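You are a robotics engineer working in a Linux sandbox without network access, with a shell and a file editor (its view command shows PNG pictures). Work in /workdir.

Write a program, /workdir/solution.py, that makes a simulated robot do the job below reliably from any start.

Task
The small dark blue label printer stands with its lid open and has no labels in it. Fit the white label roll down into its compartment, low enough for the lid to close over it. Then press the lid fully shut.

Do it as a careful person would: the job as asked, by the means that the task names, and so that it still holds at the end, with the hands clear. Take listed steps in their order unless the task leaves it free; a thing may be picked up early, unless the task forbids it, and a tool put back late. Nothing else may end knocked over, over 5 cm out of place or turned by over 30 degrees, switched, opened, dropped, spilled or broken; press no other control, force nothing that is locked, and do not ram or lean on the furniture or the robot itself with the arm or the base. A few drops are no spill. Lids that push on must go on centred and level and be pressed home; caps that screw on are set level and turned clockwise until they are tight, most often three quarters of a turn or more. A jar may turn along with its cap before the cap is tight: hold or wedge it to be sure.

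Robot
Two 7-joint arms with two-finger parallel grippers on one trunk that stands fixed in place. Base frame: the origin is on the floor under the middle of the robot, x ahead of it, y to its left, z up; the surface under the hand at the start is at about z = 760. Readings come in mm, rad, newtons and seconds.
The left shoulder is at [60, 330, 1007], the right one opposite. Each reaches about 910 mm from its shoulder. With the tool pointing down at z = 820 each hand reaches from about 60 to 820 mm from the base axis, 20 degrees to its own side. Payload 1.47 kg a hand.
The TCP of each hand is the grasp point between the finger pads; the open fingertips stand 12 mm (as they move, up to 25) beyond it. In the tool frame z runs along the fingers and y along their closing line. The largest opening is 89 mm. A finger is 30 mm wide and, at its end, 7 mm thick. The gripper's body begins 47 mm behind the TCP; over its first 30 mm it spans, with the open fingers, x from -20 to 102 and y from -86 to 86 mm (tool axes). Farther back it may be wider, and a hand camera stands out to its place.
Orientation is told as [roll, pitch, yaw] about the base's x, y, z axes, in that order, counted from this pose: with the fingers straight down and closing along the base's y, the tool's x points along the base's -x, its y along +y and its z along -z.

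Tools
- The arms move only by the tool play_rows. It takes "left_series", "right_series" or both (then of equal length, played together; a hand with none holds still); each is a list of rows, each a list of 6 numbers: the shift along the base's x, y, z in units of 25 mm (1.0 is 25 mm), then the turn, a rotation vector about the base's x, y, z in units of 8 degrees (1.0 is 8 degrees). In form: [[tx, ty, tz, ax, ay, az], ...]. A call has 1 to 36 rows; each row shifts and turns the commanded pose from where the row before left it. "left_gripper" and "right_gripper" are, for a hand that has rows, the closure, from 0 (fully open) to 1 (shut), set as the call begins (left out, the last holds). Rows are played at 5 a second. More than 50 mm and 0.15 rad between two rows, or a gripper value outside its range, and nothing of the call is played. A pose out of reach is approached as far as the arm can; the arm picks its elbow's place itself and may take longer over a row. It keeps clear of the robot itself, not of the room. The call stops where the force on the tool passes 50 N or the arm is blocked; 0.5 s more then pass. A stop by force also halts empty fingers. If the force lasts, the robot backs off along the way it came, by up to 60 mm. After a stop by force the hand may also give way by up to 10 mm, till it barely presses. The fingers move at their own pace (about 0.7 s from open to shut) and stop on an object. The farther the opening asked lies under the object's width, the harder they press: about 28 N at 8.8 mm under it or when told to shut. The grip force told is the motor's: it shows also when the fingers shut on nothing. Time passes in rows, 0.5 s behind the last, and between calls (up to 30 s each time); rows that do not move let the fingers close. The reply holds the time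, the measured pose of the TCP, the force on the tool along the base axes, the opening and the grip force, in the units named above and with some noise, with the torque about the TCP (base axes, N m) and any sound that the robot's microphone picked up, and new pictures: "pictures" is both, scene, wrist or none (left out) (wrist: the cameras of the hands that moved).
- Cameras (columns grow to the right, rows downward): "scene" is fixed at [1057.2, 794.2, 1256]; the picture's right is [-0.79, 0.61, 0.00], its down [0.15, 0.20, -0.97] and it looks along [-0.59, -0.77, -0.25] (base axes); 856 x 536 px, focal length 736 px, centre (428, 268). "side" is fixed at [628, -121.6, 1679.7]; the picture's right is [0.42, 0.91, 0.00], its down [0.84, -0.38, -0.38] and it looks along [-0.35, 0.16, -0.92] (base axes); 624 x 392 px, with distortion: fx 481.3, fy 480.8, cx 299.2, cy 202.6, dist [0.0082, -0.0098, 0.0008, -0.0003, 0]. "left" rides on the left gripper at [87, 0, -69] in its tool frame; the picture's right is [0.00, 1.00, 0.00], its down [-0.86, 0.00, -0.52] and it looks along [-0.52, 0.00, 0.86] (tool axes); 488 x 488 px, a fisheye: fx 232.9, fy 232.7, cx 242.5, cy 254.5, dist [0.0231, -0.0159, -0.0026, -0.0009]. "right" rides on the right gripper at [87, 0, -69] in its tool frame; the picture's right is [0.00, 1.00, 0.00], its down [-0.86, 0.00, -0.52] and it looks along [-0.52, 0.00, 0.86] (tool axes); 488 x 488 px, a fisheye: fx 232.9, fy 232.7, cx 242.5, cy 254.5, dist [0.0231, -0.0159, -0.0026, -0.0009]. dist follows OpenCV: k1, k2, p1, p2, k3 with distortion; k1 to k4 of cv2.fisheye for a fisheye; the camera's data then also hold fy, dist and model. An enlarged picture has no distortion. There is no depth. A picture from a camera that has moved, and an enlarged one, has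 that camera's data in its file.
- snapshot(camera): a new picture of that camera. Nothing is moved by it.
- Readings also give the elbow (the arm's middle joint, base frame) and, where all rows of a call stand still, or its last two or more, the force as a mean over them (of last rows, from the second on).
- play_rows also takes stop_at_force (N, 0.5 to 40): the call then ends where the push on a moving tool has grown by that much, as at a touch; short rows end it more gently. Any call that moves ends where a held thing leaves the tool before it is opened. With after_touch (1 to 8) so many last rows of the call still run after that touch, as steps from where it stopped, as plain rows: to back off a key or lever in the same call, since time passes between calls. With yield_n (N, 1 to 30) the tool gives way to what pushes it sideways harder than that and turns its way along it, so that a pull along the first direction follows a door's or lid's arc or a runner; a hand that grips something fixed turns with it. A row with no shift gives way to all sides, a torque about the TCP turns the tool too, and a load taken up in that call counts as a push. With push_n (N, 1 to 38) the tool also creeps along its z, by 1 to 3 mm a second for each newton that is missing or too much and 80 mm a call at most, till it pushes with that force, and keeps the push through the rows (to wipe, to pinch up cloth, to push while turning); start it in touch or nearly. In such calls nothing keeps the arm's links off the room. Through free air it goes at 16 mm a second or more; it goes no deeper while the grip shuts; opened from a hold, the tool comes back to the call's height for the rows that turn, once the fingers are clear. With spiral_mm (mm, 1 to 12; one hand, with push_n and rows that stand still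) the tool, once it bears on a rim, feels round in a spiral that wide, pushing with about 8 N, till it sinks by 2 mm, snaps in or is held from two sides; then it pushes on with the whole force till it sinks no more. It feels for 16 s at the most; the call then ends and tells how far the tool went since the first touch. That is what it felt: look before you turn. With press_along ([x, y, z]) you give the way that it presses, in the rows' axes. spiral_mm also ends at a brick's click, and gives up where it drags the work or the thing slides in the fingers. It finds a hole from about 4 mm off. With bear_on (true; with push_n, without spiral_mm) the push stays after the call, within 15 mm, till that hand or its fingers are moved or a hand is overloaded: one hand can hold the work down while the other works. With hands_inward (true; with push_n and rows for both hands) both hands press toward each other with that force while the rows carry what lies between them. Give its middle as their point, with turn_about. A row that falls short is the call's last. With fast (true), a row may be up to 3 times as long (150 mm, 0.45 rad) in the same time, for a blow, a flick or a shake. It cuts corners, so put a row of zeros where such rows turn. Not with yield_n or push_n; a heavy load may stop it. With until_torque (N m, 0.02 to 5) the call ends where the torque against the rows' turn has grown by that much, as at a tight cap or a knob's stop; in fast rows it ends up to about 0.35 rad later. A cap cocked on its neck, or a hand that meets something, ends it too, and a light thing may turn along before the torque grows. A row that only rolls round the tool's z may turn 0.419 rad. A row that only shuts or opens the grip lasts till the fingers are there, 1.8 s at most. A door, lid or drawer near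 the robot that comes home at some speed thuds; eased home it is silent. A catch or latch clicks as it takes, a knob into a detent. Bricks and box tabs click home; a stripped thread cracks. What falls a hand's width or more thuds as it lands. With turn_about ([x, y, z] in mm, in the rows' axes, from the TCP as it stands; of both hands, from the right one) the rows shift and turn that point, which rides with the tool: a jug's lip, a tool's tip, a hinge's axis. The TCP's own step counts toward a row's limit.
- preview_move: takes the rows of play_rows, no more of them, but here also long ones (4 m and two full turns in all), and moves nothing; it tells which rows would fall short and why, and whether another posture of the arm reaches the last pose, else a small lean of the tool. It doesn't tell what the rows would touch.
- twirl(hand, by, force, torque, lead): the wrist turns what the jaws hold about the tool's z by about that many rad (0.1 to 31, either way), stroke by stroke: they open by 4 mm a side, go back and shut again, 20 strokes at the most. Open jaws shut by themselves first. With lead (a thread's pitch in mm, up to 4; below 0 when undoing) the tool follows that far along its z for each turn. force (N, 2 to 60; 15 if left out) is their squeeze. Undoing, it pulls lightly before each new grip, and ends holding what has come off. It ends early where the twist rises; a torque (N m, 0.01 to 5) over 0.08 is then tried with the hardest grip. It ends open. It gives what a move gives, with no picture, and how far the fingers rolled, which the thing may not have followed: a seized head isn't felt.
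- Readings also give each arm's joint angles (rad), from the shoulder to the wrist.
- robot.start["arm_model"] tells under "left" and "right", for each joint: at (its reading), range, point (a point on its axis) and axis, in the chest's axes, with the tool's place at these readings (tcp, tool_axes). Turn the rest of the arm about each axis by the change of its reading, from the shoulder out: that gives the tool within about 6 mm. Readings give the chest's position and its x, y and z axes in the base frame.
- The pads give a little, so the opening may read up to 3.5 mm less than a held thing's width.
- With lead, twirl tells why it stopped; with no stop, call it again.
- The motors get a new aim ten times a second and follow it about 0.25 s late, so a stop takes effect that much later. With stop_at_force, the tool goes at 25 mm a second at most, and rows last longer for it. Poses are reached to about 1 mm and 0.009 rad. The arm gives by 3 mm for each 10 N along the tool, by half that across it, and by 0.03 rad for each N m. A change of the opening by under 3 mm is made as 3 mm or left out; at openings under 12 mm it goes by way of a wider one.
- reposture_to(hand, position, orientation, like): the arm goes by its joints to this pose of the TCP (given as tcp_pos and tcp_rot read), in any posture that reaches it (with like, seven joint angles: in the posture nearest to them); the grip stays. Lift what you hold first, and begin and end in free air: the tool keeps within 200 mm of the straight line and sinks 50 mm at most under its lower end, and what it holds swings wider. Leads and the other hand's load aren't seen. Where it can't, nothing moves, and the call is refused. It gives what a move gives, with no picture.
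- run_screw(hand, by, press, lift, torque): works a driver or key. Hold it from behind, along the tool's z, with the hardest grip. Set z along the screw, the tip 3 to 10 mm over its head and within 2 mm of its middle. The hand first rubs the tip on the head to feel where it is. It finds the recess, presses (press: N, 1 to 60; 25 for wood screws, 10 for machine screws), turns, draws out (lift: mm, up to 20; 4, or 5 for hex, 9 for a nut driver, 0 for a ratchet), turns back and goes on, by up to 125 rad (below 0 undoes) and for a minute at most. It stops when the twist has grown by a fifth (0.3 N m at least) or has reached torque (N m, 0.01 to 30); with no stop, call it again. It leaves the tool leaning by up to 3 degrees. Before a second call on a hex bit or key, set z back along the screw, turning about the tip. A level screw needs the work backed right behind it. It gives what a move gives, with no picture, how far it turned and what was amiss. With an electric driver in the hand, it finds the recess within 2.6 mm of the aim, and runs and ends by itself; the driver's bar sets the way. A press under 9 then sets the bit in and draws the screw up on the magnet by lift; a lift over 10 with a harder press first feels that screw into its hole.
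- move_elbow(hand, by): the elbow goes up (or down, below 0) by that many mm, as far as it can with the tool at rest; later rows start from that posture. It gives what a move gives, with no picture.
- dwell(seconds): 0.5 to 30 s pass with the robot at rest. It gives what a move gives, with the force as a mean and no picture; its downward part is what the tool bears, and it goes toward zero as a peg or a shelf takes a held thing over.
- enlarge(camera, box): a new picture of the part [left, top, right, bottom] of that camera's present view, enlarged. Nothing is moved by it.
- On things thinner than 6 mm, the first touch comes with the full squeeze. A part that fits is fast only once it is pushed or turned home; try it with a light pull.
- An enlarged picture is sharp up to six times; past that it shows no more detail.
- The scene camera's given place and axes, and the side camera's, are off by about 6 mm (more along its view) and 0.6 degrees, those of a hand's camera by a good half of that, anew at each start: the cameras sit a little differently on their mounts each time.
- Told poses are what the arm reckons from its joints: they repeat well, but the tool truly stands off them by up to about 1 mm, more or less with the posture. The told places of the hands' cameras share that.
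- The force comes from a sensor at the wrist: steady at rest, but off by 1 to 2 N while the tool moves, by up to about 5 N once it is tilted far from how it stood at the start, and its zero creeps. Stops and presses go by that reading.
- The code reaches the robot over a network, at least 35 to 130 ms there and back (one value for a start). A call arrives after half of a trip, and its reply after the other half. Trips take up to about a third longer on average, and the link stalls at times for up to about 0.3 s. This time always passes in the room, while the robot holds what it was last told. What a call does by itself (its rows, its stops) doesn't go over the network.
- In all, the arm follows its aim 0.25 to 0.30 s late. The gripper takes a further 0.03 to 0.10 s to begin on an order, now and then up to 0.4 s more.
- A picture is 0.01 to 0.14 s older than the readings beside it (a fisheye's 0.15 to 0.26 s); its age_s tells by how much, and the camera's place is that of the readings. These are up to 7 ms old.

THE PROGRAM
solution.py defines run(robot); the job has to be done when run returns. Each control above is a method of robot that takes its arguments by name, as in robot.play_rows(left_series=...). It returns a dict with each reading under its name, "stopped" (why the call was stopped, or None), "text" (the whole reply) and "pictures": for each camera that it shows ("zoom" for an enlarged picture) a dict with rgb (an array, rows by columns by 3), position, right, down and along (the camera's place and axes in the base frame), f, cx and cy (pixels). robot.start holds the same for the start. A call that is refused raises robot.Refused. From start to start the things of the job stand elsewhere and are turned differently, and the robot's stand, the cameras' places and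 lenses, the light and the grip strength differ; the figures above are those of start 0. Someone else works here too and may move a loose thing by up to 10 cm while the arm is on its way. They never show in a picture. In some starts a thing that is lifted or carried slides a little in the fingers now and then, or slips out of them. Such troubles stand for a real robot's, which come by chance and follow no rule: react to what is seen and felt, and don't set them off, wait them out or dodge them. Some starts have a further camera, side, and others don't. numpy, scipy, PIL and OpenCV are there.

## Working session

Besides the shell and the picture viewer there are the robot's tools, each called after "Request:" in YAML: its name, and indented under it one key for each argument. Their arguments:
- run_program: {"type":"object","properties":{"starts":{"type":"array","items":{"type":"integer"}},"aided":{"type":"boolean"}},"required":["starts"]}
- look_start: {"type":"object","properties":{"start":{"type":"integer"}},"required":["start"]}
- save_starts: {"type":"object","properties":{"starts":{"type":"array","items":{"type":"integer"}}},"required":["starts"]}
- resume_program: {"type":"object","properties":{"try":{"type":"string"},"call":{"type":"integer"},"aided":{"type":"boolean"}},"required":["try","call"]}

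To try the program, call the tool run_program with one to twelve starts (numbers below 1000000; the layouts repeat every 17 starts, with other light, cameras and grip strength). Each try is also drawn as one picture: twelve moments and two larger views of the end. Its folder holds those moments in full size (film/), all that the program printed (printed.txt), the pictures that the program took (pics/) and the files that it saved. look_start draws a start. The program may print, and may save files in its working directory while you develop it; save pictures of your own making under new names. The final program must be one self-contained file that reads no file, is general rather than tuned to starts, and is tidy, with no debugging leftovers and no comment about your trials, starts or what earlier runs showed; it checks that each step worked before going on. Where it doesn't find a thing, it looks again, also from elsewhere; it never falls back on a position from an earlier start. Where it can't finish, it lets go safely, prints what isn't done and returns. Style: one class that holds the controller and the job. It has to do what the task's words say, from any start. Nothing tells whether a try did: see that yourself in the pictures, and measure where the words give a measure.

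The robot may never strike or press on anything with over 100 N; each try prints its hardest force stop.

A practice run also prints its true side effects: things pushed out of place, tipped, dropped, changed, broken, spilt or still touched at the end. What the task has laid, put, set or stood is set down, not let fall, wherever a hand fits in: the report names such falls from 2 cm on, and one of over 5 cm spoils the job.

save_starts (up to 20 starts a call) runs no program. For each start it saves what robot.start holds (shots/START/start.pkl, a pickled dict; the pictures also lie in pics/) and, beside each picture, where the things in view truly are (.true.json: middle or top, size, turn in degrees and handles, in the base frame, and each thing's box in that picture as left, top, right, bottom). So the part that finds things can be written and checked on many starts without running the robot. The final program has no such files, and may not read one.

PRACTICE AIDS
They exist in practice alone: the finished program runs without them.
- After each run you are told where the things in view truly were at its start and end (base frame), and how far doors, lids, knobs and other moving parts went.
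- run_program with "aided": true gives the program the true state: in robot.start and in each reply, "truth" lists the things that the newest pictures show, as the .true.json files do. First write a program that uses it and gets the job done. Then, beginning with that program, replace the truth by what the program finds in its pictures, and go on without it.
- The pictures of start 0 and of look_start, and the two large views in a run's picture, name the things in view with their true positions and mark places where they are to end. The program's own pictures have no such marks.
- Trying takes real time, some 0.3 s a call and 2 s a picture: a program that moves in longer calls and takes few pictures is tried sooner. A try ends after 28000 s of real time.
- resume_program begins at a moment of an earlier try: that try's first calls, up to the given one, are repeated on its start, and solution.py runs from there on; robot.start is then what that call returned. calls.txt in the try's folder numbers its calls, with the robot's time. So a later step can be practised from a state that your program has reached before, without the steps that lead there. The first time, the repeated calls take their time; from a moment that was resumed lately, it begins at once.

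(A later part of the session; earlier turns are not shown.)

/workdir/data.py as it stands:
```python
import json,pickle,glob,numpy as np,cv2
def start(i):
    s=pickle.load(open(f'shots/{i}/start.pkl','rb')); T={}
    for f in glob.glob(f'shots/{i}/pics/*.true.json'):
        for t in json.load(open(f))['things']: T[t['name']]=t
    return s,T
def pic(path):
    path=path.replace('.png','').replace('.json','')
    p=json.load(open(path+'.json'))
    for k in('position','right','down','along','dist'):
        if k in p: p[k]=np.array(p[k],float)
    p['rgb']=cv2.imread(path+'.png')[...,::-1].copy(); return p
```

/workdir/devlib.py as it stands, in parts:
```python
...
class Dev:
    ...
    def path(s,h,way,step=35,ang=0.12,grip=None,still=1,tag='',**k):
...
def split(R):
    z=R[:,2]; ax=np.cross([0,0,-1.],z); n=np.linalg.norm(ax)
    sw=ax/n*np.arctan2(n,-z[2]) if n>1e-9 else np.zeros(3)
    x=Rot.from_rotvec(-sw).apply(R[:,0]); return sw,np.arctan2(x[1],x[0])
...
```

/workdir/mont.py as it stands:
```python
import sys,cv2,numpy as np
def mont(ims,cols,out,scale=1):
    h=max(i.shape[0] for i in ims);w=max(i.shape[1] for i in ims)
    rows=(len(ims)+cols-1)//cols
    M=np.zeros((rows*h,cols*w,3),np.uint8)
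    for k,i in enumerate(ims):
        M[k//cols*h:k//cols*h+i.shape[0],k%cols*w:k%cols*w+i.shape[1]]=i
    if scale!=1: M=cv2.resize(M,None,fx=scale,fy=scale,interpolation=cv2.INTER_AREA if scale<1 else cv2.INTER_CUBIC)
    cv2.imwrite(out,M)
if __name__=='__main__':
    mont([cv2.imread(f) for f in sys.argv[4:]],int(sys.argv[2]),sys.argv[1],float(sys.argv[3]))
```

View /workdir/tmp/a.png

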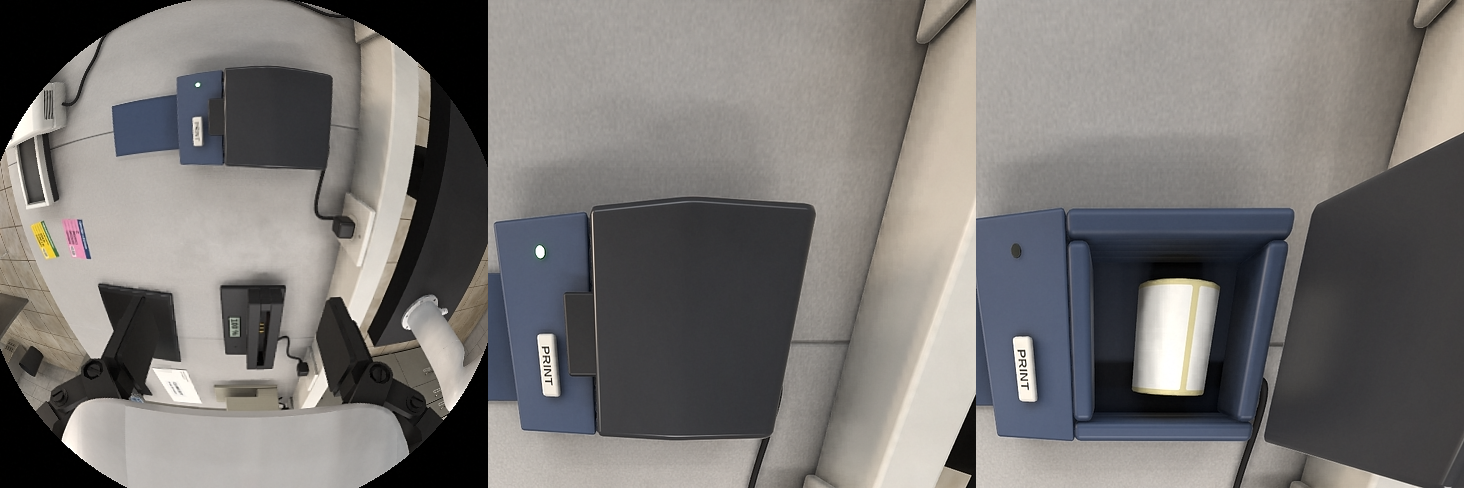

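View /workdir/tmp/b.png

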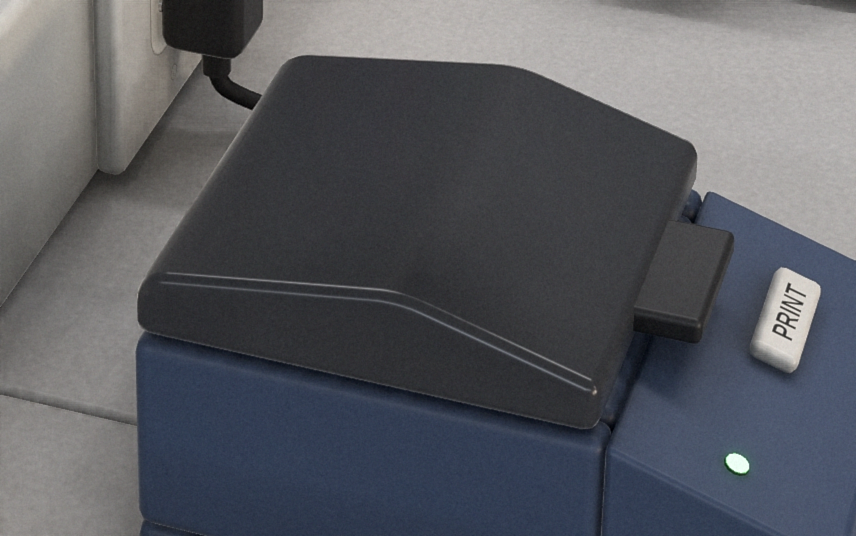

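```bash
cd /workdir && cat > job.py <<'E'
"""Lay the label roll into the open label printer and press the printer's lid shut.

The roll stands taller than its bay is deep, so it has to go in on its side: it is gripped with
the hand tilted one way and lowered with the hand tilted the other way. Lengths are in mm and
angles in degrees. The printer's frame has its origin on the desk under the middle of the bay,
with x toward the label tray and z up.
"""
import itertools

import cv2
import numpy as np
from scipy.optimize import least_squares
from scipy.spatial.transform import Rotation

UP = np.array([0.0, 0.0, 1.0])
DESK_Z = 760.0
DESK_AREA = np.array([[250.0, -550.0], [1050.0, 550.0]])
CLUTTER_HEIGHT = 80.0          # things on the desk that the hand passes over are lower than this

ROLL_RADIUS, ROLL_LENGTH = 23.7, 57.0

BAY_FLOOR, BAY_RIM, BAY_HALF = 15.0, 70.0, np.array([45.5, 43.0])
PRINTER_MIDDLE = np.array([45.0, 0.0, 50.0])
LAMP = np.array([84.0, -39.5, 61.0])
HINGE = np.array([-61.0, 0.0, 72.0])
LID_OPEN = 105.0
LID_PRESS_POINT = np.array([41.0, 0.0, 88.5])
PRINTER_SOLIDS = [((-57, -55, 0), (-45, 55, 70)), ((45, -55, 0), (112, 55, 70)),
                  ((-57, -55, 0), (57, -43, 70)), ((-57, 43, 0), (57, 55, 70)),
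                  ((-57, -55, 0), (57, 55, 15))]
LID_SOLID = ((0, -55, -2), (135, 55, 28))       # from the hinge, in the axes of the shut lid

MAX_OPENING = 89.0
FINGERTIP = 25.0               # shut fingers end this far beyond the TCP
MAX_REACH = 632.0              # shoulder to wrist centre
CAMERA_MOUNT = np.array([87.0, 0.0, -69.0])
PLACE_TILT = 30.0              # the most that the hand can tilt with its fingers in the bay
PLACE_LEAN = 10.0              # keeps the rear knuckle off the open lid


# ---------------------------------------------------------------------------------- geometry

def unit(v):
    return v / np.linalg.norm(v, axis=-1, keepdims=True)


def turn(axis, angle):
    return Rotation.from_euler(axis, angle, degrees=True).as_matrix()


def bearing(v):
    return np.degrees(np.arctan2(v[1], v[0]))


def elevation(v):
    return np.degrees(np.arctan2(v[2], np.hypot(v[0], v[1])))


def direction(heading, rise):
    return (turn('z', heading) @ turn('y', -rise))[:, 0]


def wrap(angle):
    return (angle + 180) % 360 - 180


def aim(heading, tilt):
    """Tool axes with the camera toward the heading and the fingers tilted from down to there."""
    return turn('z', heading) @ turn('y', -tilt) @ np.diag([1.0, -1.0, -1.0])


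def grid(low, high, spacing):
    """Points that fill a box, its corners included."""
    ticks = [np.linspace(a, b, int(np.ceil(abs(b - a) / spacing)) + 1) for a, b in zip(low, high)]
    return np.stack(np.meshgrid(*ticks, indexing='ij'), -1).reshape(-1, len(ticks))


def box_distance(points, low, high):
    gap = np.maximum(np.subtract(low, points), np.subtract(points, high))
    return np.linalg.norm(np.maximum(gap, 0), axis=-1) + np.minimum(gap.max(-1), 0)


def hand_points(opening):
    """Points in the tool frame that fill the fingers, the gripper's body, camera and wrist."""
    w = opening / 2
    finger = np.vstack([grid((-15, w, 16), (15, w + 7, 23), 10),
                        grid((-15, w, -18), (15, w + 14, 16), 10),
                        grid((-15, w, -45), (15, w + 24, -26), 20),
                        grid((-15, w, -65), (15, w + 50, -55), 30)])
    return np.vstack([finger, finger * [1, -1, 1],
                      grid((-38, -51, -150), (38, 51, -47), 26),
                      grid((-54, -20, -125), (-54, 20, -88), 20),
                      grid((50, -14, -95), (102, 14, -60), 28),
                      grid((-45, -45, -300), (45, 45, -180), 45)])


def printer_parts():
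    """The printer's blue body, front and tray, each as convex corners and a rounding radius."""
    def corners(*spans):
        return np.array(list(itertools.product(*spans)))

    front = corners((59.2, 111.0), (-53.7, 53.7), (1.0, 67.9))
    front[[5, 7], 2] = 51.0
    return [(corners((-53.6, 54.7), (-51.2, 51.2), (7.7, 66.6)), 3.4), (front, 1.0),
            (corners((112.0, 228.1), (-40.2, 40.2), (0.0, 0.5)), 0.0)]


# ---------------------------------------------------------------------------------- pictures

def camera_axes(picture):
    return np.column_stack([picture['right'], picture['down'], picture['along']])


def distort(picture, angle):
    """Distance from the picture's centre, in focal lengths, of a ray at this angle (rad)."""
    k = picture.get('dist')
    if picture.get('model') == 'fisheye':
        return angle * np.polyval([k[3], k[2], k[1], k[0], 1], angle ** 2)
    radius = np.tan(np.minimum(angle, 1.1))
    return radius if k is None else radius * np.polyval([k[1], k[0], 1], radius ** 2)


def project(picture, points):
    d = (points - picture['position']) @ camera_axes(picture)
    across = np.hypot(d[..., 0], d[..., 1]) + 1e-9
    scale = distort(picture, np.minimum(np.arctan2(across, d[..., 2]), 1.5)) / across
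    focal = [picture['f'], picture.get('fy', picture['f'])]
    return d[..., :2] * scale[..., None] * focal + [picture['cx'] - 0.5, picture['cy'] - 0.5]


def rays(picture, pixels):
    focal = [picture['f'], picture.get('fy', picture['f'])]
    d = (pixels - np.array([picture['cx'] - 0.5, picture['cy'] - 0.5])) / focal
    radius = np.linalg.norm(d, axis=-1, keepdims=True) + 1e-9
    angles = np.linspace(0, 1.5 if picture.get('model') == 'fisheye' else 1.1, 2000)
    angle = np.interp(radius, distort(picture, angles), angles)
    return np.concatenate([d / radius * np.sin(angle), np.cos(angle)], -1) @ camera_axes(picture).T


def sample(picture, image, points, outside=0.0):
    """The image's values where the picture shows these points (an array of 2 or 3 dimensions)."""
    pixels = project(picture, points).astype(np.float32)
    values = cv2.remap(image, pixels if pixels.ndim == 3 else pixels[None], None,
                       cv2.INTER_LINEAR, borderValue=(outside,) * 3)
    return values if pixels.ndim == 3 else values[0]


def tints(picture):
    """Log ratios of red and of blue to green, and log brightness, all 0 for the grey desk."""
    if 'tints' not in picture:
        log = np.log(cv2.GaussianBlur(picture['rgb'].astype(np.float32), (0, 0), 0.7) + 8)
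        red, green, blue = cv2.split(log)
        image = np.dstack([red - green, blue - green, green])
        grey = image[(green > np.percentile(green, 60)) & (green < 5.5)]
        picture['tints'] = image - np.median(grey if len(grey) else image[0], axis=0)
    return picture['tints']


def guess_printer(pictures):
    """The printer's rough origin and yaw, by matching its plan to what is blue on the desk."""
    cell, margin = 5.0, 200.0
    x, y = np.meshgrid(*[np.arange(a, b, cell) for a, b in DESK_AREA.T], indexing='ij')
    u, v = np.meshgrid(*[np.arange(-margin, margin + 1, cell)] * 2, indexing='ij')
    maps = []
    for height in (60.0, 0.0):
        plane = np.dstack([x, y, np.full_like(x, DESK_Z + height)])
        blue = [np.clip((tints(p)[..., 1] - tints(p)[..., 0] - 0.12) / 0.15, 0, 1) for p in pictures]
        maps.append(np.mean([sample(p, b, plane) for p, b in zip(pictures, blue)], axis=0))
    best = (-np.inf,)
    for yaw in range(-180, 180, 5):
        plan = np.dstack([u, v]) @ turn('z', yaw)[:2, :2] + PRINTER_MIDDLE[:2]
        body = box_distance(plan, (-57, -55), (112, 55))
        tray = box_distance(plan, (112, -40), (228, 40))
        bay = box_distance(plan, -BAY_HALF, BAY_HALF)
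        templates = [((body < 0) & (bay > 0), (body > 0) & (body < 30) & (tray > 20)),
                     (tray < 0, (tray > 0) & (tray < 30) & (body > 20))]
        score = sum(cv2.filter2D(m, -1, inner / inner.sum() - ring / ring.sum(),
                                 borderType=cv2.BORDER_CONSTANT)
                    for m, (inner, ring) in zip(maps, templates))
        i = np.unravel_index(score.argmax(), score.shape)
        best = max(best, (score[i], x[i], y[i], yaw))
    score, x, y, yaw = best
    if score < 0.3:
        return None
    return np.array([x, y, DESK_Z]) - turn('z', yaw) @ (PRINTER_MIDDLE * [1, 1, 0]), yaw


def printer_outline(eye, origin, yaw):
    """Points on the printer's outline as seen from the eye, with their outward normals."""
    pieces = []
    for corners, radius in printer_parts():
        corners = corners @ turn('z', yaw).T + origin - eye
        points, normals, planes = [], [], []
        for a, b in itertools.permutations(corners, 2):
            normal = unit(np.cross(a, b))
            if (corners @ normal).max() < 1e-6:
                planes.append(normal)
                for along in np.arange(4, np.linalg.norm(b - a) - 4, 3):
                    points.append(a + unit(b - a) * along + normal * radius)
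                    normals.append(normal)
        pieces.append((np.hstack([points, normals]), np.array(planes), radius))
    outline = []
    for k, (rows, _, _) in enumerate(pieces):
        for _, planes, radius in pieces[:k] + pieces[k + 1:]:
            rows = rows[(rows[:, :3] @ planes.T).max(1) > radius + 2]
        outline.append(rows)
    outline = np.vstack(outline)
    return outline[:, :3] + eye, outline[:, 3:]


def fit_printer(picture, origin, yaw):
    """Refine the printer's pose on its blue-to-bright edges; None if it isn't there."""
    eye, gap = picture['position'], 6
    for reach in (18, 12, 6, 3, 3):
        points, normals = printer_outline(eye, origin, yaw)
        step = 0.5 * np.linalg.norm(points - eye, axis=1) / picture['f']
        half = int(reach / np.median(step)) + gap + 2
        offsets = np.arange(-half, half + 1) * step[:, None]
        strips = sample(picture, tints(picture),
                        points[:, None] + offsets[..., None] * normals[:, None])
        blue, light = strips[..., 1] - strips[..., 0], np.exp(strips[..., 2])
        inner, outer = np.s_[:, :-2 * gap], np.s_[:, 2 * gap:]
        edge = (blue[inner] > 0.18) & (blue[inner] > blue[outer] + 0.15) \
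            & (light[outer] > 1.2 * light[inner])
        slope = np.gradient(light, axis=1)[:, gap:-gap] * edge
        found = slope.max(1) > 0
        if found.sum() < 0.3 * len(points):
            return None
        peak = np.maximum(slope - 0.6 * slope.max(1, keepdims=True), 0)[found]
        miss = (peak * offsets[found, gap:-gap]).sum(1) / peak.sum(1)
        points, normals = points[found], normals[found]
        spin = np.cross(points - origin, normals)[:, 2] * np.pi / 180
        jacobian = np.column_stack([normals, spin])
        fit = least_squares(lambda q: jacobian @ q - miss, np.zeros(4), lambda q: jacobian,
                            loss='cauchy', f_scale=reach / 5)
        origin, yaw = origin + fit.x[:3], yaw + fit.x[3]
    agreeing = np.sum(np.abs(fit.fun) < 1.5) / len(found)
    print('      fit_printer', origin.round(1), round(yaw, 1), round(agreeing, 2))  # DEV
    return (origin, yaw) if agreeing > 0.45 and abs(origin[2] - DESK_Z) < 25 else None


def yellow_patches(picture):
    """The outlines of the pale yellow patches and of their holes, as rays."""
    red, blue, light = cv2.split(tints(picture))
    mask = (blue < -0.13) & (blue > -0.5) & (np.abs(red - 0.03) < 0.08) & (light > -1.0)
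    mask = cv2.resize(mask.astype(np.uint8), None, fx=2, fy=2, interpolation=cv2.INTER_NEAREST)
    mask = cv2.morphologyEx(mask, cv2.MORPH_OPEN, np.ones((5, 5), np.uint8))
    contours, family = cv2.findContours(mask, cv2.RETR_CCOMP, cv2.CHAIN_APPROX_NONE)

    def as_rays(contour):
        return rays(picture, contour[::len(contour) // 80 + 1, 0] / 2 - 0.25)

    for k, contour in enumerate(contours):
        area = cv2.contourArea(contour)
        if family[0, k, 3] < 0 and area > 250:
            holes = [c for c, f in zip(contours, family[0])
                     if f[3] == k and 0.1 < cv2.contourArea(c) / area < 0.3]
            yield as_rays(contour), as_rays(holes[0]) if holes else None


def fit_face(picture, rim, core, heading, rise, slack):
    """Fit an end face of the roll to a patch, its normal near the given heading and rise.

    Gives the face's middle, its normal and the misfit; slack is how far the rise may differ.
    """
    eye, focal = picture['position'], picture['f']
    middle = unit(rim.mean(0))
    size = np.linalg.norm(rim[:, None] - rim, axis=-1).max() / 2
    noise = 0.5 + 0.015 * size * focal
    basis = turn('z', heading) @ turn('y', -rise)

    def normal_of(q):
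        return unit(basis @ [1, q[3], q[4]])

    def off_circle(q, outline, radius):
        centre, normal = q[:3], normal_of(q)
        shear = (normal @ centre) * np.eye(3) - np.outer(centre, normal)
        slope = outline @ (shear.T @ shear - radius ** 2 * np.outer(normal, normal))
        pixels = focal * (slope * outline).sum(1) / (2 * np.linalg.norm(slope, axis=1))
        return pixels / noise

    def residuals(q):
        parts = [off_circle(q, rim, ROLL_RADIUS)]
        if core is not None:
            parts.append(off_circle(q, core, q[5]))
        tip = np.degrees(q[3:5] if rise > 80 else q[4:5]) / slack
        return np.concatenate(parts + [tip, [(q[5] - 10.5) / 2]])

    fit = least_squares(residuals, np.r_[middle * ROLL_RADIUS / size, 0, 0, 10.5],
                        loss='soft_l1', x_scale=[1, 1, 1, 0.03, 0.03, 1], max_nfev=40)
    return eye + fit.x[:3], normal_of(fit.x), np.mean(np.abs(fit.fun[:len(rim)]))


def spot_rolls(picture):
    """What may be the roll at rest, as (doubt, centre, axis out of the seen face), best first."""
    eye, rolls = picture['position'], []
    for rim, core in yellow_patches(picture):
        middle = unit(rim.mean(0))
        distance = (DESK_Z + 45 - eye[2]) / min(middle[2], -0.05)
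        width = np.linalg.norm(rim[:, None] - rim, axis=-1).max() * distance
        if box_distance((eye + middle * distance)[:2], *DESK_AREA) > 0 or not 33 < width < 72:
            continue
        back, readings = bearing(-middle), []
        for heading, rise, slack, oddness in [(0, 90, 1, 0), (back - 35, 0, 1, 0.2),
                                              (back + 35, 0, 1, 0.2)]:
            face, axis, misfit = fit_face(picture, rim, core, heading, rise, slack)
            centre = face - axis * ROLL_LENGTH / 2
            resting = DESK_Z + (ROLL_LENGTH / 2 if rise else ROLL_RADIUS)
            height_noise = 6 + 0.06 * (eye[2] - DESK_Z)
            doubt = oddness + 2 * misfit + abs(centre[2] - resting) / height_noise \
                + abs(elevation(axis) - rise) / 15 + (0.5 if core is None else 0)
            trust = 1 / (1 + (distance / 250) ** 4)
            centre += (1 - trust) * middle * (resting - centre[2]) / min(middle[2], -0.05)
            readings.append((doubt, centre, direction(bearing(axis), rise)))
        rolls.append(min(readings, key=lambda roll: roll[0]))
    return sorted((roll for roll in rolls if roll[0] < 4), key=lambda roll: roll[0])
E
cat > tmp/t1.py <<'E'
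import sys,time,glob; sys.path.insert(0,'.')
import numpy as np,job
from data import *
np.set_printoptions(precision=1,suppress=True,linewidth=200)
for i in range(17):
    s,T=start(i); c=np.array(T['label roll']['centre']); b=np.array(T['label printer roll bay']['top'])-[0,0,15]
    P=s['pictures']; t=time.time()
    g=job.guess_printer(list(P.values())); g2=job.guess_printer([P[k] for k in P if k!='side']); g3=job.guess_printer([P['scene']])
    print(i,[(x[0]-b,x[1]) if x else None for x in(g,g2,g3)],round(time.time()-t,1))
    t=time.time()
    for k,p in P.items():
        print('    ',k,[(round(float(d),1),x-c,round(job.elevation(a))) for d,x,a in job.spot_rolls(p)],end='')
    print(round(time.time()-t,1))
E
python3 tmp/t1.py | sed 's/array//g'
```

```text
0 [(([-3.,  0.,  0.]), 0), (([-3.,  0.,  0.]), 0), (([-3.,  5.,  0.]), 0)] 3.2
     scene [(1.9, ([4.2, 9.7, 0.5]), 90)]     right [(1.5, ([-2.6, -8.6,  0.2]), 90)]     left [(1.5, ([-5.1,  2.1,  0.8]), 90)]     side [(1.6, ([-2.7,  4.5,  0.6]), 90)]0.7
1 [(([2., 0., 0.]), 0), (([-43.,   0.,   0.]), 0), (([-63.,   0.,   0.]), 0)] 3.1
     scene [(1.6, ([ 10.6, -12. ,   0.6]), 90)]     right [(1.6, ([45. , 41.3, -4.4]), 0)]     left [(1.7, ([-3.8, -2.7, -0.3]), 90)]     side [(0.9, ([ 1.1, -6. ,  0.5]), 90)]0.4
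2 [(([2., 0., 0.]), 0), (([7., 0., 0.]), 0), (([ 7., -5.,  0.]), 0)] 2.9
     scene [(2.0, ([ 9.5, -6.8, -0.4]), 90)]     right []     left [(3.8, ([-3.2, -8.4, -0.9]), 90)]     side [(1.4, ([ 2.9, -0.6, -0.5]), 90)]0.5
3 [(([-28.,  -5.,   0.]), 0), (([-28., -10.,   0.]), 0), (([-27.8, -38.9,   0. ]), 5)] 3.0
     scene []     right [(2.6, ([  3.4, -10.3,   0.7]), 90)]     left [(2.7, ([ 5.2, -4.8,  1.2]), 90)]     side [(1.0, ([0.2, 1.4, 0.5]), 90)]0.4
4 [(([-13.,   0.,   0.]), 0), (([-3., -5.,  0.]), 0), (([-112.8,  -13.9,    0. ]), 5)] 3.1
     scene []     right [(2.4, ([4.5, 5.5, 0.6]), 90)]     left []     side [(1.2, ([-11.6,   1.9,   0.5]), 90)]0.7
5 [(([-8.,  0.,  0.]), 0), (([-43.,   0.,   0.]), 0), (([61.8,  6.1,  0. ]), 175)] 3.2
     scene [(1.5, ([2.4, 0.4, 0.6]), 90)]     right [(1.7, ([-6.6, -9.2,  0.6]), 90)]     left [(1.4, ([ 0.2, -4. ,  0.3]), 90)]     side [(1.2, ([-3.3, -1.6,  0.5]), 90)]0.5
6 [(([2., 0., 0.]), 0), (([-3.,  0.,  0.]), 0), (([ 2., -5.,  0.]), 0)] 3.1
     scene []     right [(2.0, ([-4.9,  4.2,  0.5]), 90)]     left [(1.6, ([59.4,  4.2, -4.2]), 0)]     side [(1.3, ([2.6, 0.4, 0.5]), 90)]0.6
7 [(([-8.,  0.,  0.]), 0), (([-8.,  0.,  0.]), 0), (([-33.,  -5.,   0.]), 0)] 3.1
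     scene [(1.6, ([ 20.1, -15.6,   0.6]), 90)]     right [(1.7, ([-4.3,  0.4,  0.1]), 90)]     left [(1.4, ([-4. ,  0.6,  0.2]), 90), (3.0, ([326.4, -34.8,  -0.1]), 90)]     side [(0.7, ([-2.6, -4.5,  0.5]), 90)]0.5
8 [(([-48.,   5.,   0.]), 0), (([-28.,   5.,   0.]), 0), (([-63.,   5.,   0.]), 0)] 3.1
     scene [(1.9, ([ 2. , -0.9,  0.6]), 90)]     right [(1.7, ([46.4, 53.8, -4.1]), 0)]     left [(1.8, ([ 0.7, -0.3, -0.1]), 90)]     side [(0.9, ([-3.2,  3. ,  0.5]), 90)]0.7
9 [(([-3.,  0.,  0.]), 0), (([-3.,  0.,  0.]), 0), (([-18.,  10.,   0.]), 0)] 3.0
     scene [(2.2, ([-13.9,  10.9,   0.5]), 90)]     right [(1.9, ([-1. , -4.5,  0.1]), 90)]     left [(1.4, ([4.3, 1.5, 0.3]), 90)]     side [(0.8, ([ 2.4, -3.9,  0.5]), 90)]0.6
10 [(([-3.,  0.,  0.]), 0), (([-3.,  0.,  0.]), 0), (([-18., -10.,   0.]), 0)] 3.1
     scene [(1.8, ([-7.3, -2.7,  0.9]), 90)]     right [(1.6, ([1.8, 1.1, 0.4]), 90)]     left [(1.3, ([-5.9,  3.1,  0.6]), 90), (3.0, ([262.2,   0.4,  -0.1]), 90)]     side [(1.3, ([-0.1,  1.4,  0.5]), 90)]0.6
11 [(([-3.,  0.,  0.]), 0), (([-3.,  5.,  0.]), 0), (([-33.,  15.,   0.]), 0)] 3.4
     scene [(1.6, ([ 4. , 11.3,  0.6]), 90)]     right [(1.8, ([53.1, 25.5, -4.4]), 0)]     left [(1.7, ([ 62.1, -12.1,  -4.4]), 0), (3.6, ([162.9,  32.5,   0.3]), 90)]     side [(1.3, ([-5.4, -2.9,  0.5]), 90)]0.5
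12 [(([-23.,   0.,   0.]), 0), (([-53.,   0.,   0.]), 0), (([ -8., -10.,   0.]), 0)] 3.0
     scene [(2.0, ([-1.1,  1.6,  0.9]), 90)]     right []     left [(1.8, ([ 1.3, -4.9,  0.1]), 90)]     side [(1.3, ([ 8. , -1.5,  0.5]), 90)]0.4
13 [(([-3.,  5.,  0.]), 0), (([-3., 10.,  0.]), 0), (([-3., 15.,  0.]), 0)] 3.0
     scene [(2.0, ([ 0.6, 12.6,  0.6]), 90)]     right []     left [(1.5, ([ 2.3, -2.7,  0.2]), 90)]     side [(0.7, ([-5. , -7.1,  0.5]), 90)]0.4
14 [(([-3.,  0.,  0.]), 0), (([-3., -5.,  0.]), 0), (([-3.,  0.,  0.]), 0)] 3.1
     scene []     right []     left [(1.9, ([-1.7, -3.1, -0.1]), 90)]     side [(1.6, ([-1.3,  2.9,  0.5]), 90)]0.5
15 [(([2., 0., 0.]), 0), (([-33.,   0.,   0.]), 0), (([-38.,   5.,   0.]), 0)] 2.9
     scene [(2.3, ([6.5, 3. , 0.5]), 90)]     right []     left [(2.2, ([ 1.3,  0.3, -0.3]), 90), (3.9, ([180.5,  18.5,   1.2]), 90)]     side [(1.3, ([1.6, 2.4, 0.4]), 90)]0.4
16 [(([-3., -5.,  0.]), 0), (([-3.,  0.,  0.]), 0), (([-8.,  0.,  0.]), 0)] 2.6
     scene [(1.7, ([0.2, 6.3, 0.5]), 90)]     right []     left [(1.9, ([138.9,  36.3,   0.6]), 90), (2.0, ([-1.7, -1.1, -0.2]), 90)]     side [(1.3, ([ 0.6, -6. ,  0.5]), 90)]0.6
```

```bash
cd /workdir && cat > tmp/t2.py <<'E'
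import sys,time,glob; sys.path.insert(0,'.')
import numpy as np,job,cv2
from job import *
from data import *
from mont import mont
np.set_printoptions(precision=1,suppress=True,linewidth=200)
ims=[]
for i,k in((1,'right'),(6,'left'),(11,'left'),(16,'left'),(3,'scene'),(4,'scene'),(14,'scene'),(4,'left'),(0,'left'),(7,'side')):
    s,T=start(i); c=np.array(T['label roll']['centre'])+[0,0,28.5]; p=s['pictures'][k]
    u=project(p,c).astype(int); H,W=p['rgb'].shape[:2]; u=np.clip(u,35,[W-35,H-35])
    im=cv2.resize(p['rgb'][u[1]-35:u[1]+35,u[0]-35:u[0]+35,::-1],None,fx=4,fy=4,interpolation=cv2.INTER_CUBIC)
    for rim,core in yellow_patches(p):
        q=project(p,p['position']+rim*100)
        if np.linalg.norm(q.mean(0)-u)>40: continue
        for a in (q-u+35.5)*4: cv2.circle(im,tuple(int(v) for v in a),1,(0,0,255),-1)
        back=bearing(-rim.mean(0))
        for h,r in((0,90),(back-35,0),(back+35,0)):
            f,n,m=fit_face(p,rim,core,h,r,1); print(i,k,core is not None,r,f-c,round(elevation(n)),round(m,2))
    ims.append(im)
mont(ims,5,'tmp/a.png')
E
python3 tmp/t2.py
```

```text
1 right False 90 [ 24.8  19.3 -30.1] 88 0.46
1 right False 0 [ 27.4  21.8 -34.8] 0 0.41
1 right False 0 [ 27.5  21.9 -35. ] 0 0.41
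6 left False 90 [ 18.1   2.9 -19.4] 90 0.37
6 left False 0 [ 26.6   3.1 -28.7] 0 0.38
6 left False 0 [ 26.5   3.1 -28.7] 0 0.38
11 left False 90 [182.4  31.5 -11.9] 89 1.35
11 left False 0 [ 335.1   21.  -108.3] 0 1.68
11 left False 0 [ 331.7   21.2 -106.1] -1 1.67
11 left False 90 [ 15.9  -5.3 -16. ] 89 0.45
11 left False 0 [ 38.8  -8.9 -37.4] 0 0.4
11 left False 0 [ 38.7  -8.9 -37.3] 0 0.4
16 left False 90 [126.   37.2   8.5] 89 0.54
16 left False 0 [168.3  35.4 -18.1] -21 0.76
16 left False 0 [157.9  35.8 -11.7] -22 0.7
16 left True 90 [ 31.   -5.5 -26.3] 90 0.55
16 left True 0 [ 81.  -12.2 -66.3] -3 0.9
16 left True 0 [ 81.1 -12.2 -66.3] -3 0.9
3 scene False 90 [214.  215.8 169.5] 84 7.3
3 scene False 0 [104.5 126.8  95.1] -11 5.07
3 scene False 0 [106.7 130.   88.8] 16 5.15
4 scene False 90 [226.2 -28.9 140.5] 48 7.66
4 scene False 0 [225.8 -24.2 141.4] -13 13.3
4 scene False 0 [207.7 -55.  157.2] 10 8.63
14 scene False 90 [ -41.1 -134.8 -134.2] 49 7.09
14 scene False 0 [ 55.  179.7 118.1] 1 4.69
14 scene False 0 [ 56.2 189.8 125. ] -1 4.54
4 left False 90 [ 21.4 -37.9 -22.4] 72 2.03
4 left False 0 [ 24.3 -35.1 -26.1] -17 4.03
4 left False 0 [ 19.  -34.5 -13.2] 0 3.1
0 left False 90 [-9.2  3.2  6.8] 89 0.4
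0 left False 0 [-17.4   6.3  17.2] 14 0.43
0 left False 0 [-17.8   6.4  17.7] 14 0.45
7 side True 90 [-2.7 -4.4 -0.1] 90 0.33
7 side True 0 [  2.2 -13.9  45.1] 47 0.77
7 side True 0 [  2.4 -14.1  46.4] 47 0.78
```

View /workdir/tmp/a.png

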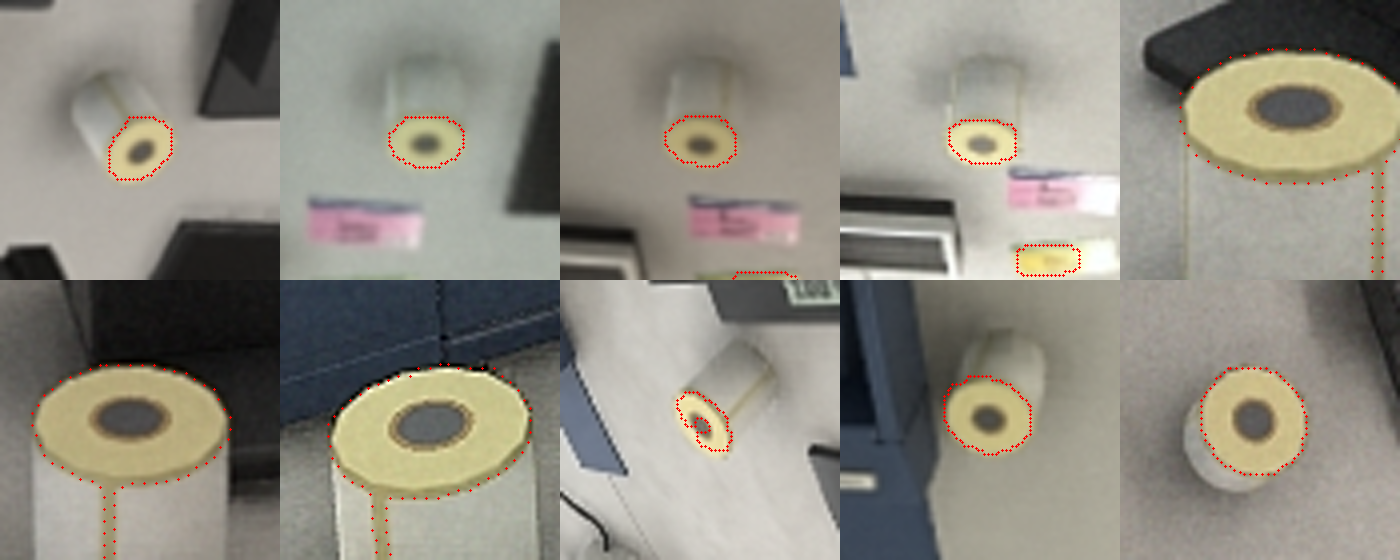

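```bash
cd /workdir && python3 - <<'E'
s=open('job.py').read()
a=s.index('def yellow_patches'); b=s.index('def fit_face')
s=s[:a]+'''def yellow_patches(picture):
    """The outlines of the pale yellow patches and of their grey cores, as rays."""
    def pale(image, limit):
        red, blue, light = cv2.split(image)
        mask = (blue < limit) & (blue > -0.5) & (np.abs(red - 0.03) < 0.08) & (light > -1.0)
        return mask.astype(np.uint8)

    def outlines(mask):
        found = cv2.findContours(mask, cv2.RETR_EXTERNAL, cv2.CHAIN_APPROX_NONE)[0]
        return sorted(found, key=cv2.contourArea, reverse=True)

    def without_slivers(mask, radius):
        disc = cv2.getStructuringElement(cv2.MORPH_ELLIPSE, (2 * int(radius) + 1,) * 2)
        return cv2.morphologyEx(mask, cv2.MORPH_OPEN, disc)

    image = tints(picture)
    rough = without_slivers(pale(image, -0.13), 1)
    for patch in outlines(rough):
        x, y, width, height = cv2.boundingRect(patch)
        if not 12 < max(width, height) < 200:
            continue
        corner = np.maximum([x - 4, y - 4], 0)
        window = np.s_[corner[1]:y + height + 4, corner[0]:x + width + 4]
        level = np.percentile(image[window][rough[window] > 0, 1], 25)
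        zoom = 200 // max(width, height)
        close = cv2.resize(image[window], None, fx=zoom, fy=zoom)
        yellow = pale(close, level / 2)
        face = cv2.drawContours(np.zeros_like(yellow), outlines(yellow)[:1], -1, 1, -1)
        face = without_slivers(face, 0.3 * cv2.distanceTransform(np.pad(face, 1), cv2.DIST_L2, 3).max())
        if not face.any() or np.mean(close[face > 0, 1] < -0.5) > 0.1:
            continue
        cores = [c for c in outlines(face & ~yellow)[:1] if 0.04 < cv2.contourArea(c) / face.sum() < 0.3]
        rim, *core = [rays(picture, (c[::len(c) // 80 + 1, 0] + 0.5) / zoom - 0.5 + corner)
                      for c in outlines(face)[:1] + cores]
        yield rim, core[0] if core else None


'''+s[b:]
open('job.py','w').write(s)
E
python3 tmp/t2.py; sed -i 's/^    g=job.guess.*/    pass/; s/^    print(i,\[(x.*/    print(i,end="")/' tmp/t1.py; python3 tmp/t1.py | sed 's/array//g'
```

```text
1 right False 90 [ 2.4 -3.   0.9] 88 0.25
1 right False 0 [ 4.3 -1.3 -2.9] 0 0.21
1 right False 0 [ 4.4 -1.2 -3. ] 1 0.21
6 left False 90 [-9.4  2.4  6.1] 88 0.21
6 left False 0 [-4.7  2.5  0.4] 0 0.14
6 left False 0 [-4.7  2.5  0.4] 0 0.14
11 left False 90 [-7.2 -1.2  4.5] 88 0.23
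11 left False 0 [  9.1  -3.8 -11.2] -1 0.28
11 left False 0 [  8.7  -3.7 -10.9] -1 0.27
16 left False 90 [-21.4   1.8  14.1] 88 0.2
16 left False 0 [-3.3 -0.6 -1.4] -8 0.26
16 left False 0 [-3.9 -0.5 -0.9] -8 0.25
16 left False 90 [154.3  34.4  -8.1] 88 0.49
16 left False 0 [ 378.9   22.4 -144.4] -3 1.61
16 left False 0 [ 622.    12.9 -291.6] 0 2.06
3 scene True 90 [11.2 21.2 21.4] 87 0.7
3 scene True 0 [ 4.8 14.4 15.5] -26 1.25
3 scene True 0 [ 4.7 14.2 15.4] -26 1.25
4 scene True 90 [32.6 -8.9 23.2] 88 0.39
4 scene True 0 [24.1 -7.4 16.8] -20 0.51
4 scene True 0 [23.8 -7.4 16.6] -20 0.51
14 scene True 90 [ 5.9 27.1 18.6] 89 0.93
14 scene True 0 [ 2.6 15.6  9.8] -17 1.37
14 scene True 0 [ 2.5 15.5  9.7] -17 1.38
4 left False 90 [-1.   2.8  1.4] 87 0.28
4 left False 0 [ 14.6 -25.2 -18.4] -20 0.38
4 left False 0 [ 14.7 -25.5 -18.6] -20 0.39
0 left True 90 [-20.5   7.9  24.9] 90 0.31
0 left True 0 [-25.7   9.9  31.4] 15 0.55
0 left True 0 [-25.7   9.9  31.3] 15 0.54
7 side True 90 [-0.7 -8.2 18.1] 90 0.21
7 side True 0 [  3.5 -16.2  55.8] 49 0.66
7 side True 0 [  3.6 -16.4  57. ] 49 0.65
0     scene [(1.9, ([3. , 8.2, 0.5]), 90)]     right [(1.2, ([-2. , -8. ,  0.9]), 90)]     left [(1.4, ([-4.9,  2.3,  1.8]), 90), (3.3, ([327. ,  68.6,   1.1]), 90)]     side [(1.1, ([-2.7,  5. ,  0.7]), 90)]0.8
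1     scene [(1.2, ([ 10.1, -11.6,   0.6]), 90)]     right [(1.2, ([ 3.8, -2.4,  0.5]), 90)]     left [(1.1, ([-3.5, -2.7,  0.6]), 90)]     side [(0.8, ([ 1.1, -6. ,  0.6]), 90)]0.6
2     scene [(1.5, ([ 9.3, -6.6, -0.4]), 90)]     right []     left [(2.9, ([-1.7, -9.4, -0.3]), 90), (4.0, ([56.9, 42.1, -0.1]), 90)]     side [(0.9, ([ 3.3, -0.7, -0.4]), 90)]0.6
3     scene [(2.4, ([-13. ,  -5.3,   1.1]), 90)]     right [(3.0, ([  2.8, -10.7,   0.9]), 90)]     left [(2.9, ([ 4.6, -5. ,  1.7]), 90)]     side [(1.0, ([0.2, 1.4, 0.6]), 90)]0.5
4     scene [(1.6, ([-2.4, -3.3,  0.7]), 90)]     right [(2.7, ([3.2, 5.2, 1.1]), 90)]     left [(1.3, ([ 0.2, -0.3,  0.5]), 90), (3.9, ([249.8, -16.6,   0.9]), 90)]     side [(0.8, ([-11.6,   1.6,   0.6]), 90)]0.9
5     scene [(1.7, ([1.1, 1.6, 0.6]), 90), (3.6, ([-12.4, -12.6,  -4.4]), 0)]     right [(1.9, ([-7. , -8.5,  1.2]), 90)]     left [(1.3, ([ 0.3, -4.1,  1.5]), 90)]     side [(1.1, ([-3.4, -1.4,  0.6]), 90)]0.8
6     scene [(2.5, ([ 4.6, -1.9,  0.7]), 90)]     right [(2.5, ([-5.4,  4.4,  1.1]), 90)]     left [(1.2, ([-2.8,  2.4,  0.7]), 90)]     side [(0.6, ([2.7, 0.4, 0.6]), 90)]0.7
7     scene [(1.2, ([ 19.8, -15.1,   0.6]), 90)]     right [(1.0, ([-4.5,  0.8,  0.9]), 90)]     left [(1.2, ([-4.1,  0.4,  1.4]), 90), (3.6, ([327.3, -35.7,  -0.5]), 90)]     side [(0.7, ([-2.6, -4.6,  0.6]), 90)]1.0
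8     scene [(1.7, ([1. , 0. , 0.6]), 90)]     right [(1.8, ([2. , 8.4, 0.9]), 90)]     left [(1.5, ([ 0.1, -0.4,  1. ]), 90)]     side [(0.8, ([-3.2,  3. ,  0.6]), 90)]1.0
9     scene [(2.0, ([-14.9,  11.9,   0.6]), 90)]     right [(1.3, ([-0.2, -4.7,  0.6]), 90)]     left [(1.2, ([4.6, 1.5, 1. ]), 90)]     side [(0.8, ([ 2.3, -3.9,  0.6]), 90)]1.1
10     scene [(2.0, ([-7.6, -3. ,  0.9]), 90)]     right [(1.5, ([2.3, 0.6, 1. ]), 90)]     left [(1.4, ([-6.2,  3.2,  1.5]), 90)]     side [(0.7, ([0.3, 1.6, 0.6]), 90)]0.6
11     scene [(1.9, ([ 4. , 11.5,  0.6]), 90)]     right [(1.8, ([-2.2, -6.6,  0.6]), 90)]     left [(1.2, ([-1.8, -2.3,  0.6]), 90)]     side [(0.9, ([-5.2, -2.9,  0.6]), 90)]0.6
12     scene [(2.0, ([-1. ,  1.2,  0.9]), 90)]     right []     left [(1.3, ([ 2.9, -4.8,  0.6]), 90)]     side [(0.9, ([ 8.1, -1.5,  0.6]), 90)]0.5
13     scene [(1.9, ([-0.3, 13.9,  0.6]), 90)]     right []     left [(1.3, ([ 2.5, -2.5,  0.8]), 90)]     side [(0.6, ([-4.9, -7. ,  0.6]), 90)]0.7
14     scene [(2.5, ([-1.4,  2.8,  0.8]), 90)]     right []     left [(1.3, ([-2.1, -3.4,  0.9]), 90)]     side [(1.1, ([-1.3,  3.1,  0.6]), 90)]0.6
15     scene [(2.1, ([6.9, 2.5, 0.6]), 90)]     right []     left [(1.2, ([1.5, 0.1, 0.6]), 90), (3.1, ([180.1,  16. ,   1.1]), 90)]     side [(0.6, ([1.8, 2.2, 0.6]), 90)]0.7
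16     scene [(1.6, ([-0.8,  4.8,  0.5]), 90)]     right []     left [(1.4, ([-4. , -0.8,  0.9]), 90), (1.9, ([139.7,  34.3,   0.4]), 90)]     side [(0.8, ([ 0.7, -6. ,  0.6]), 90)]0.8
```

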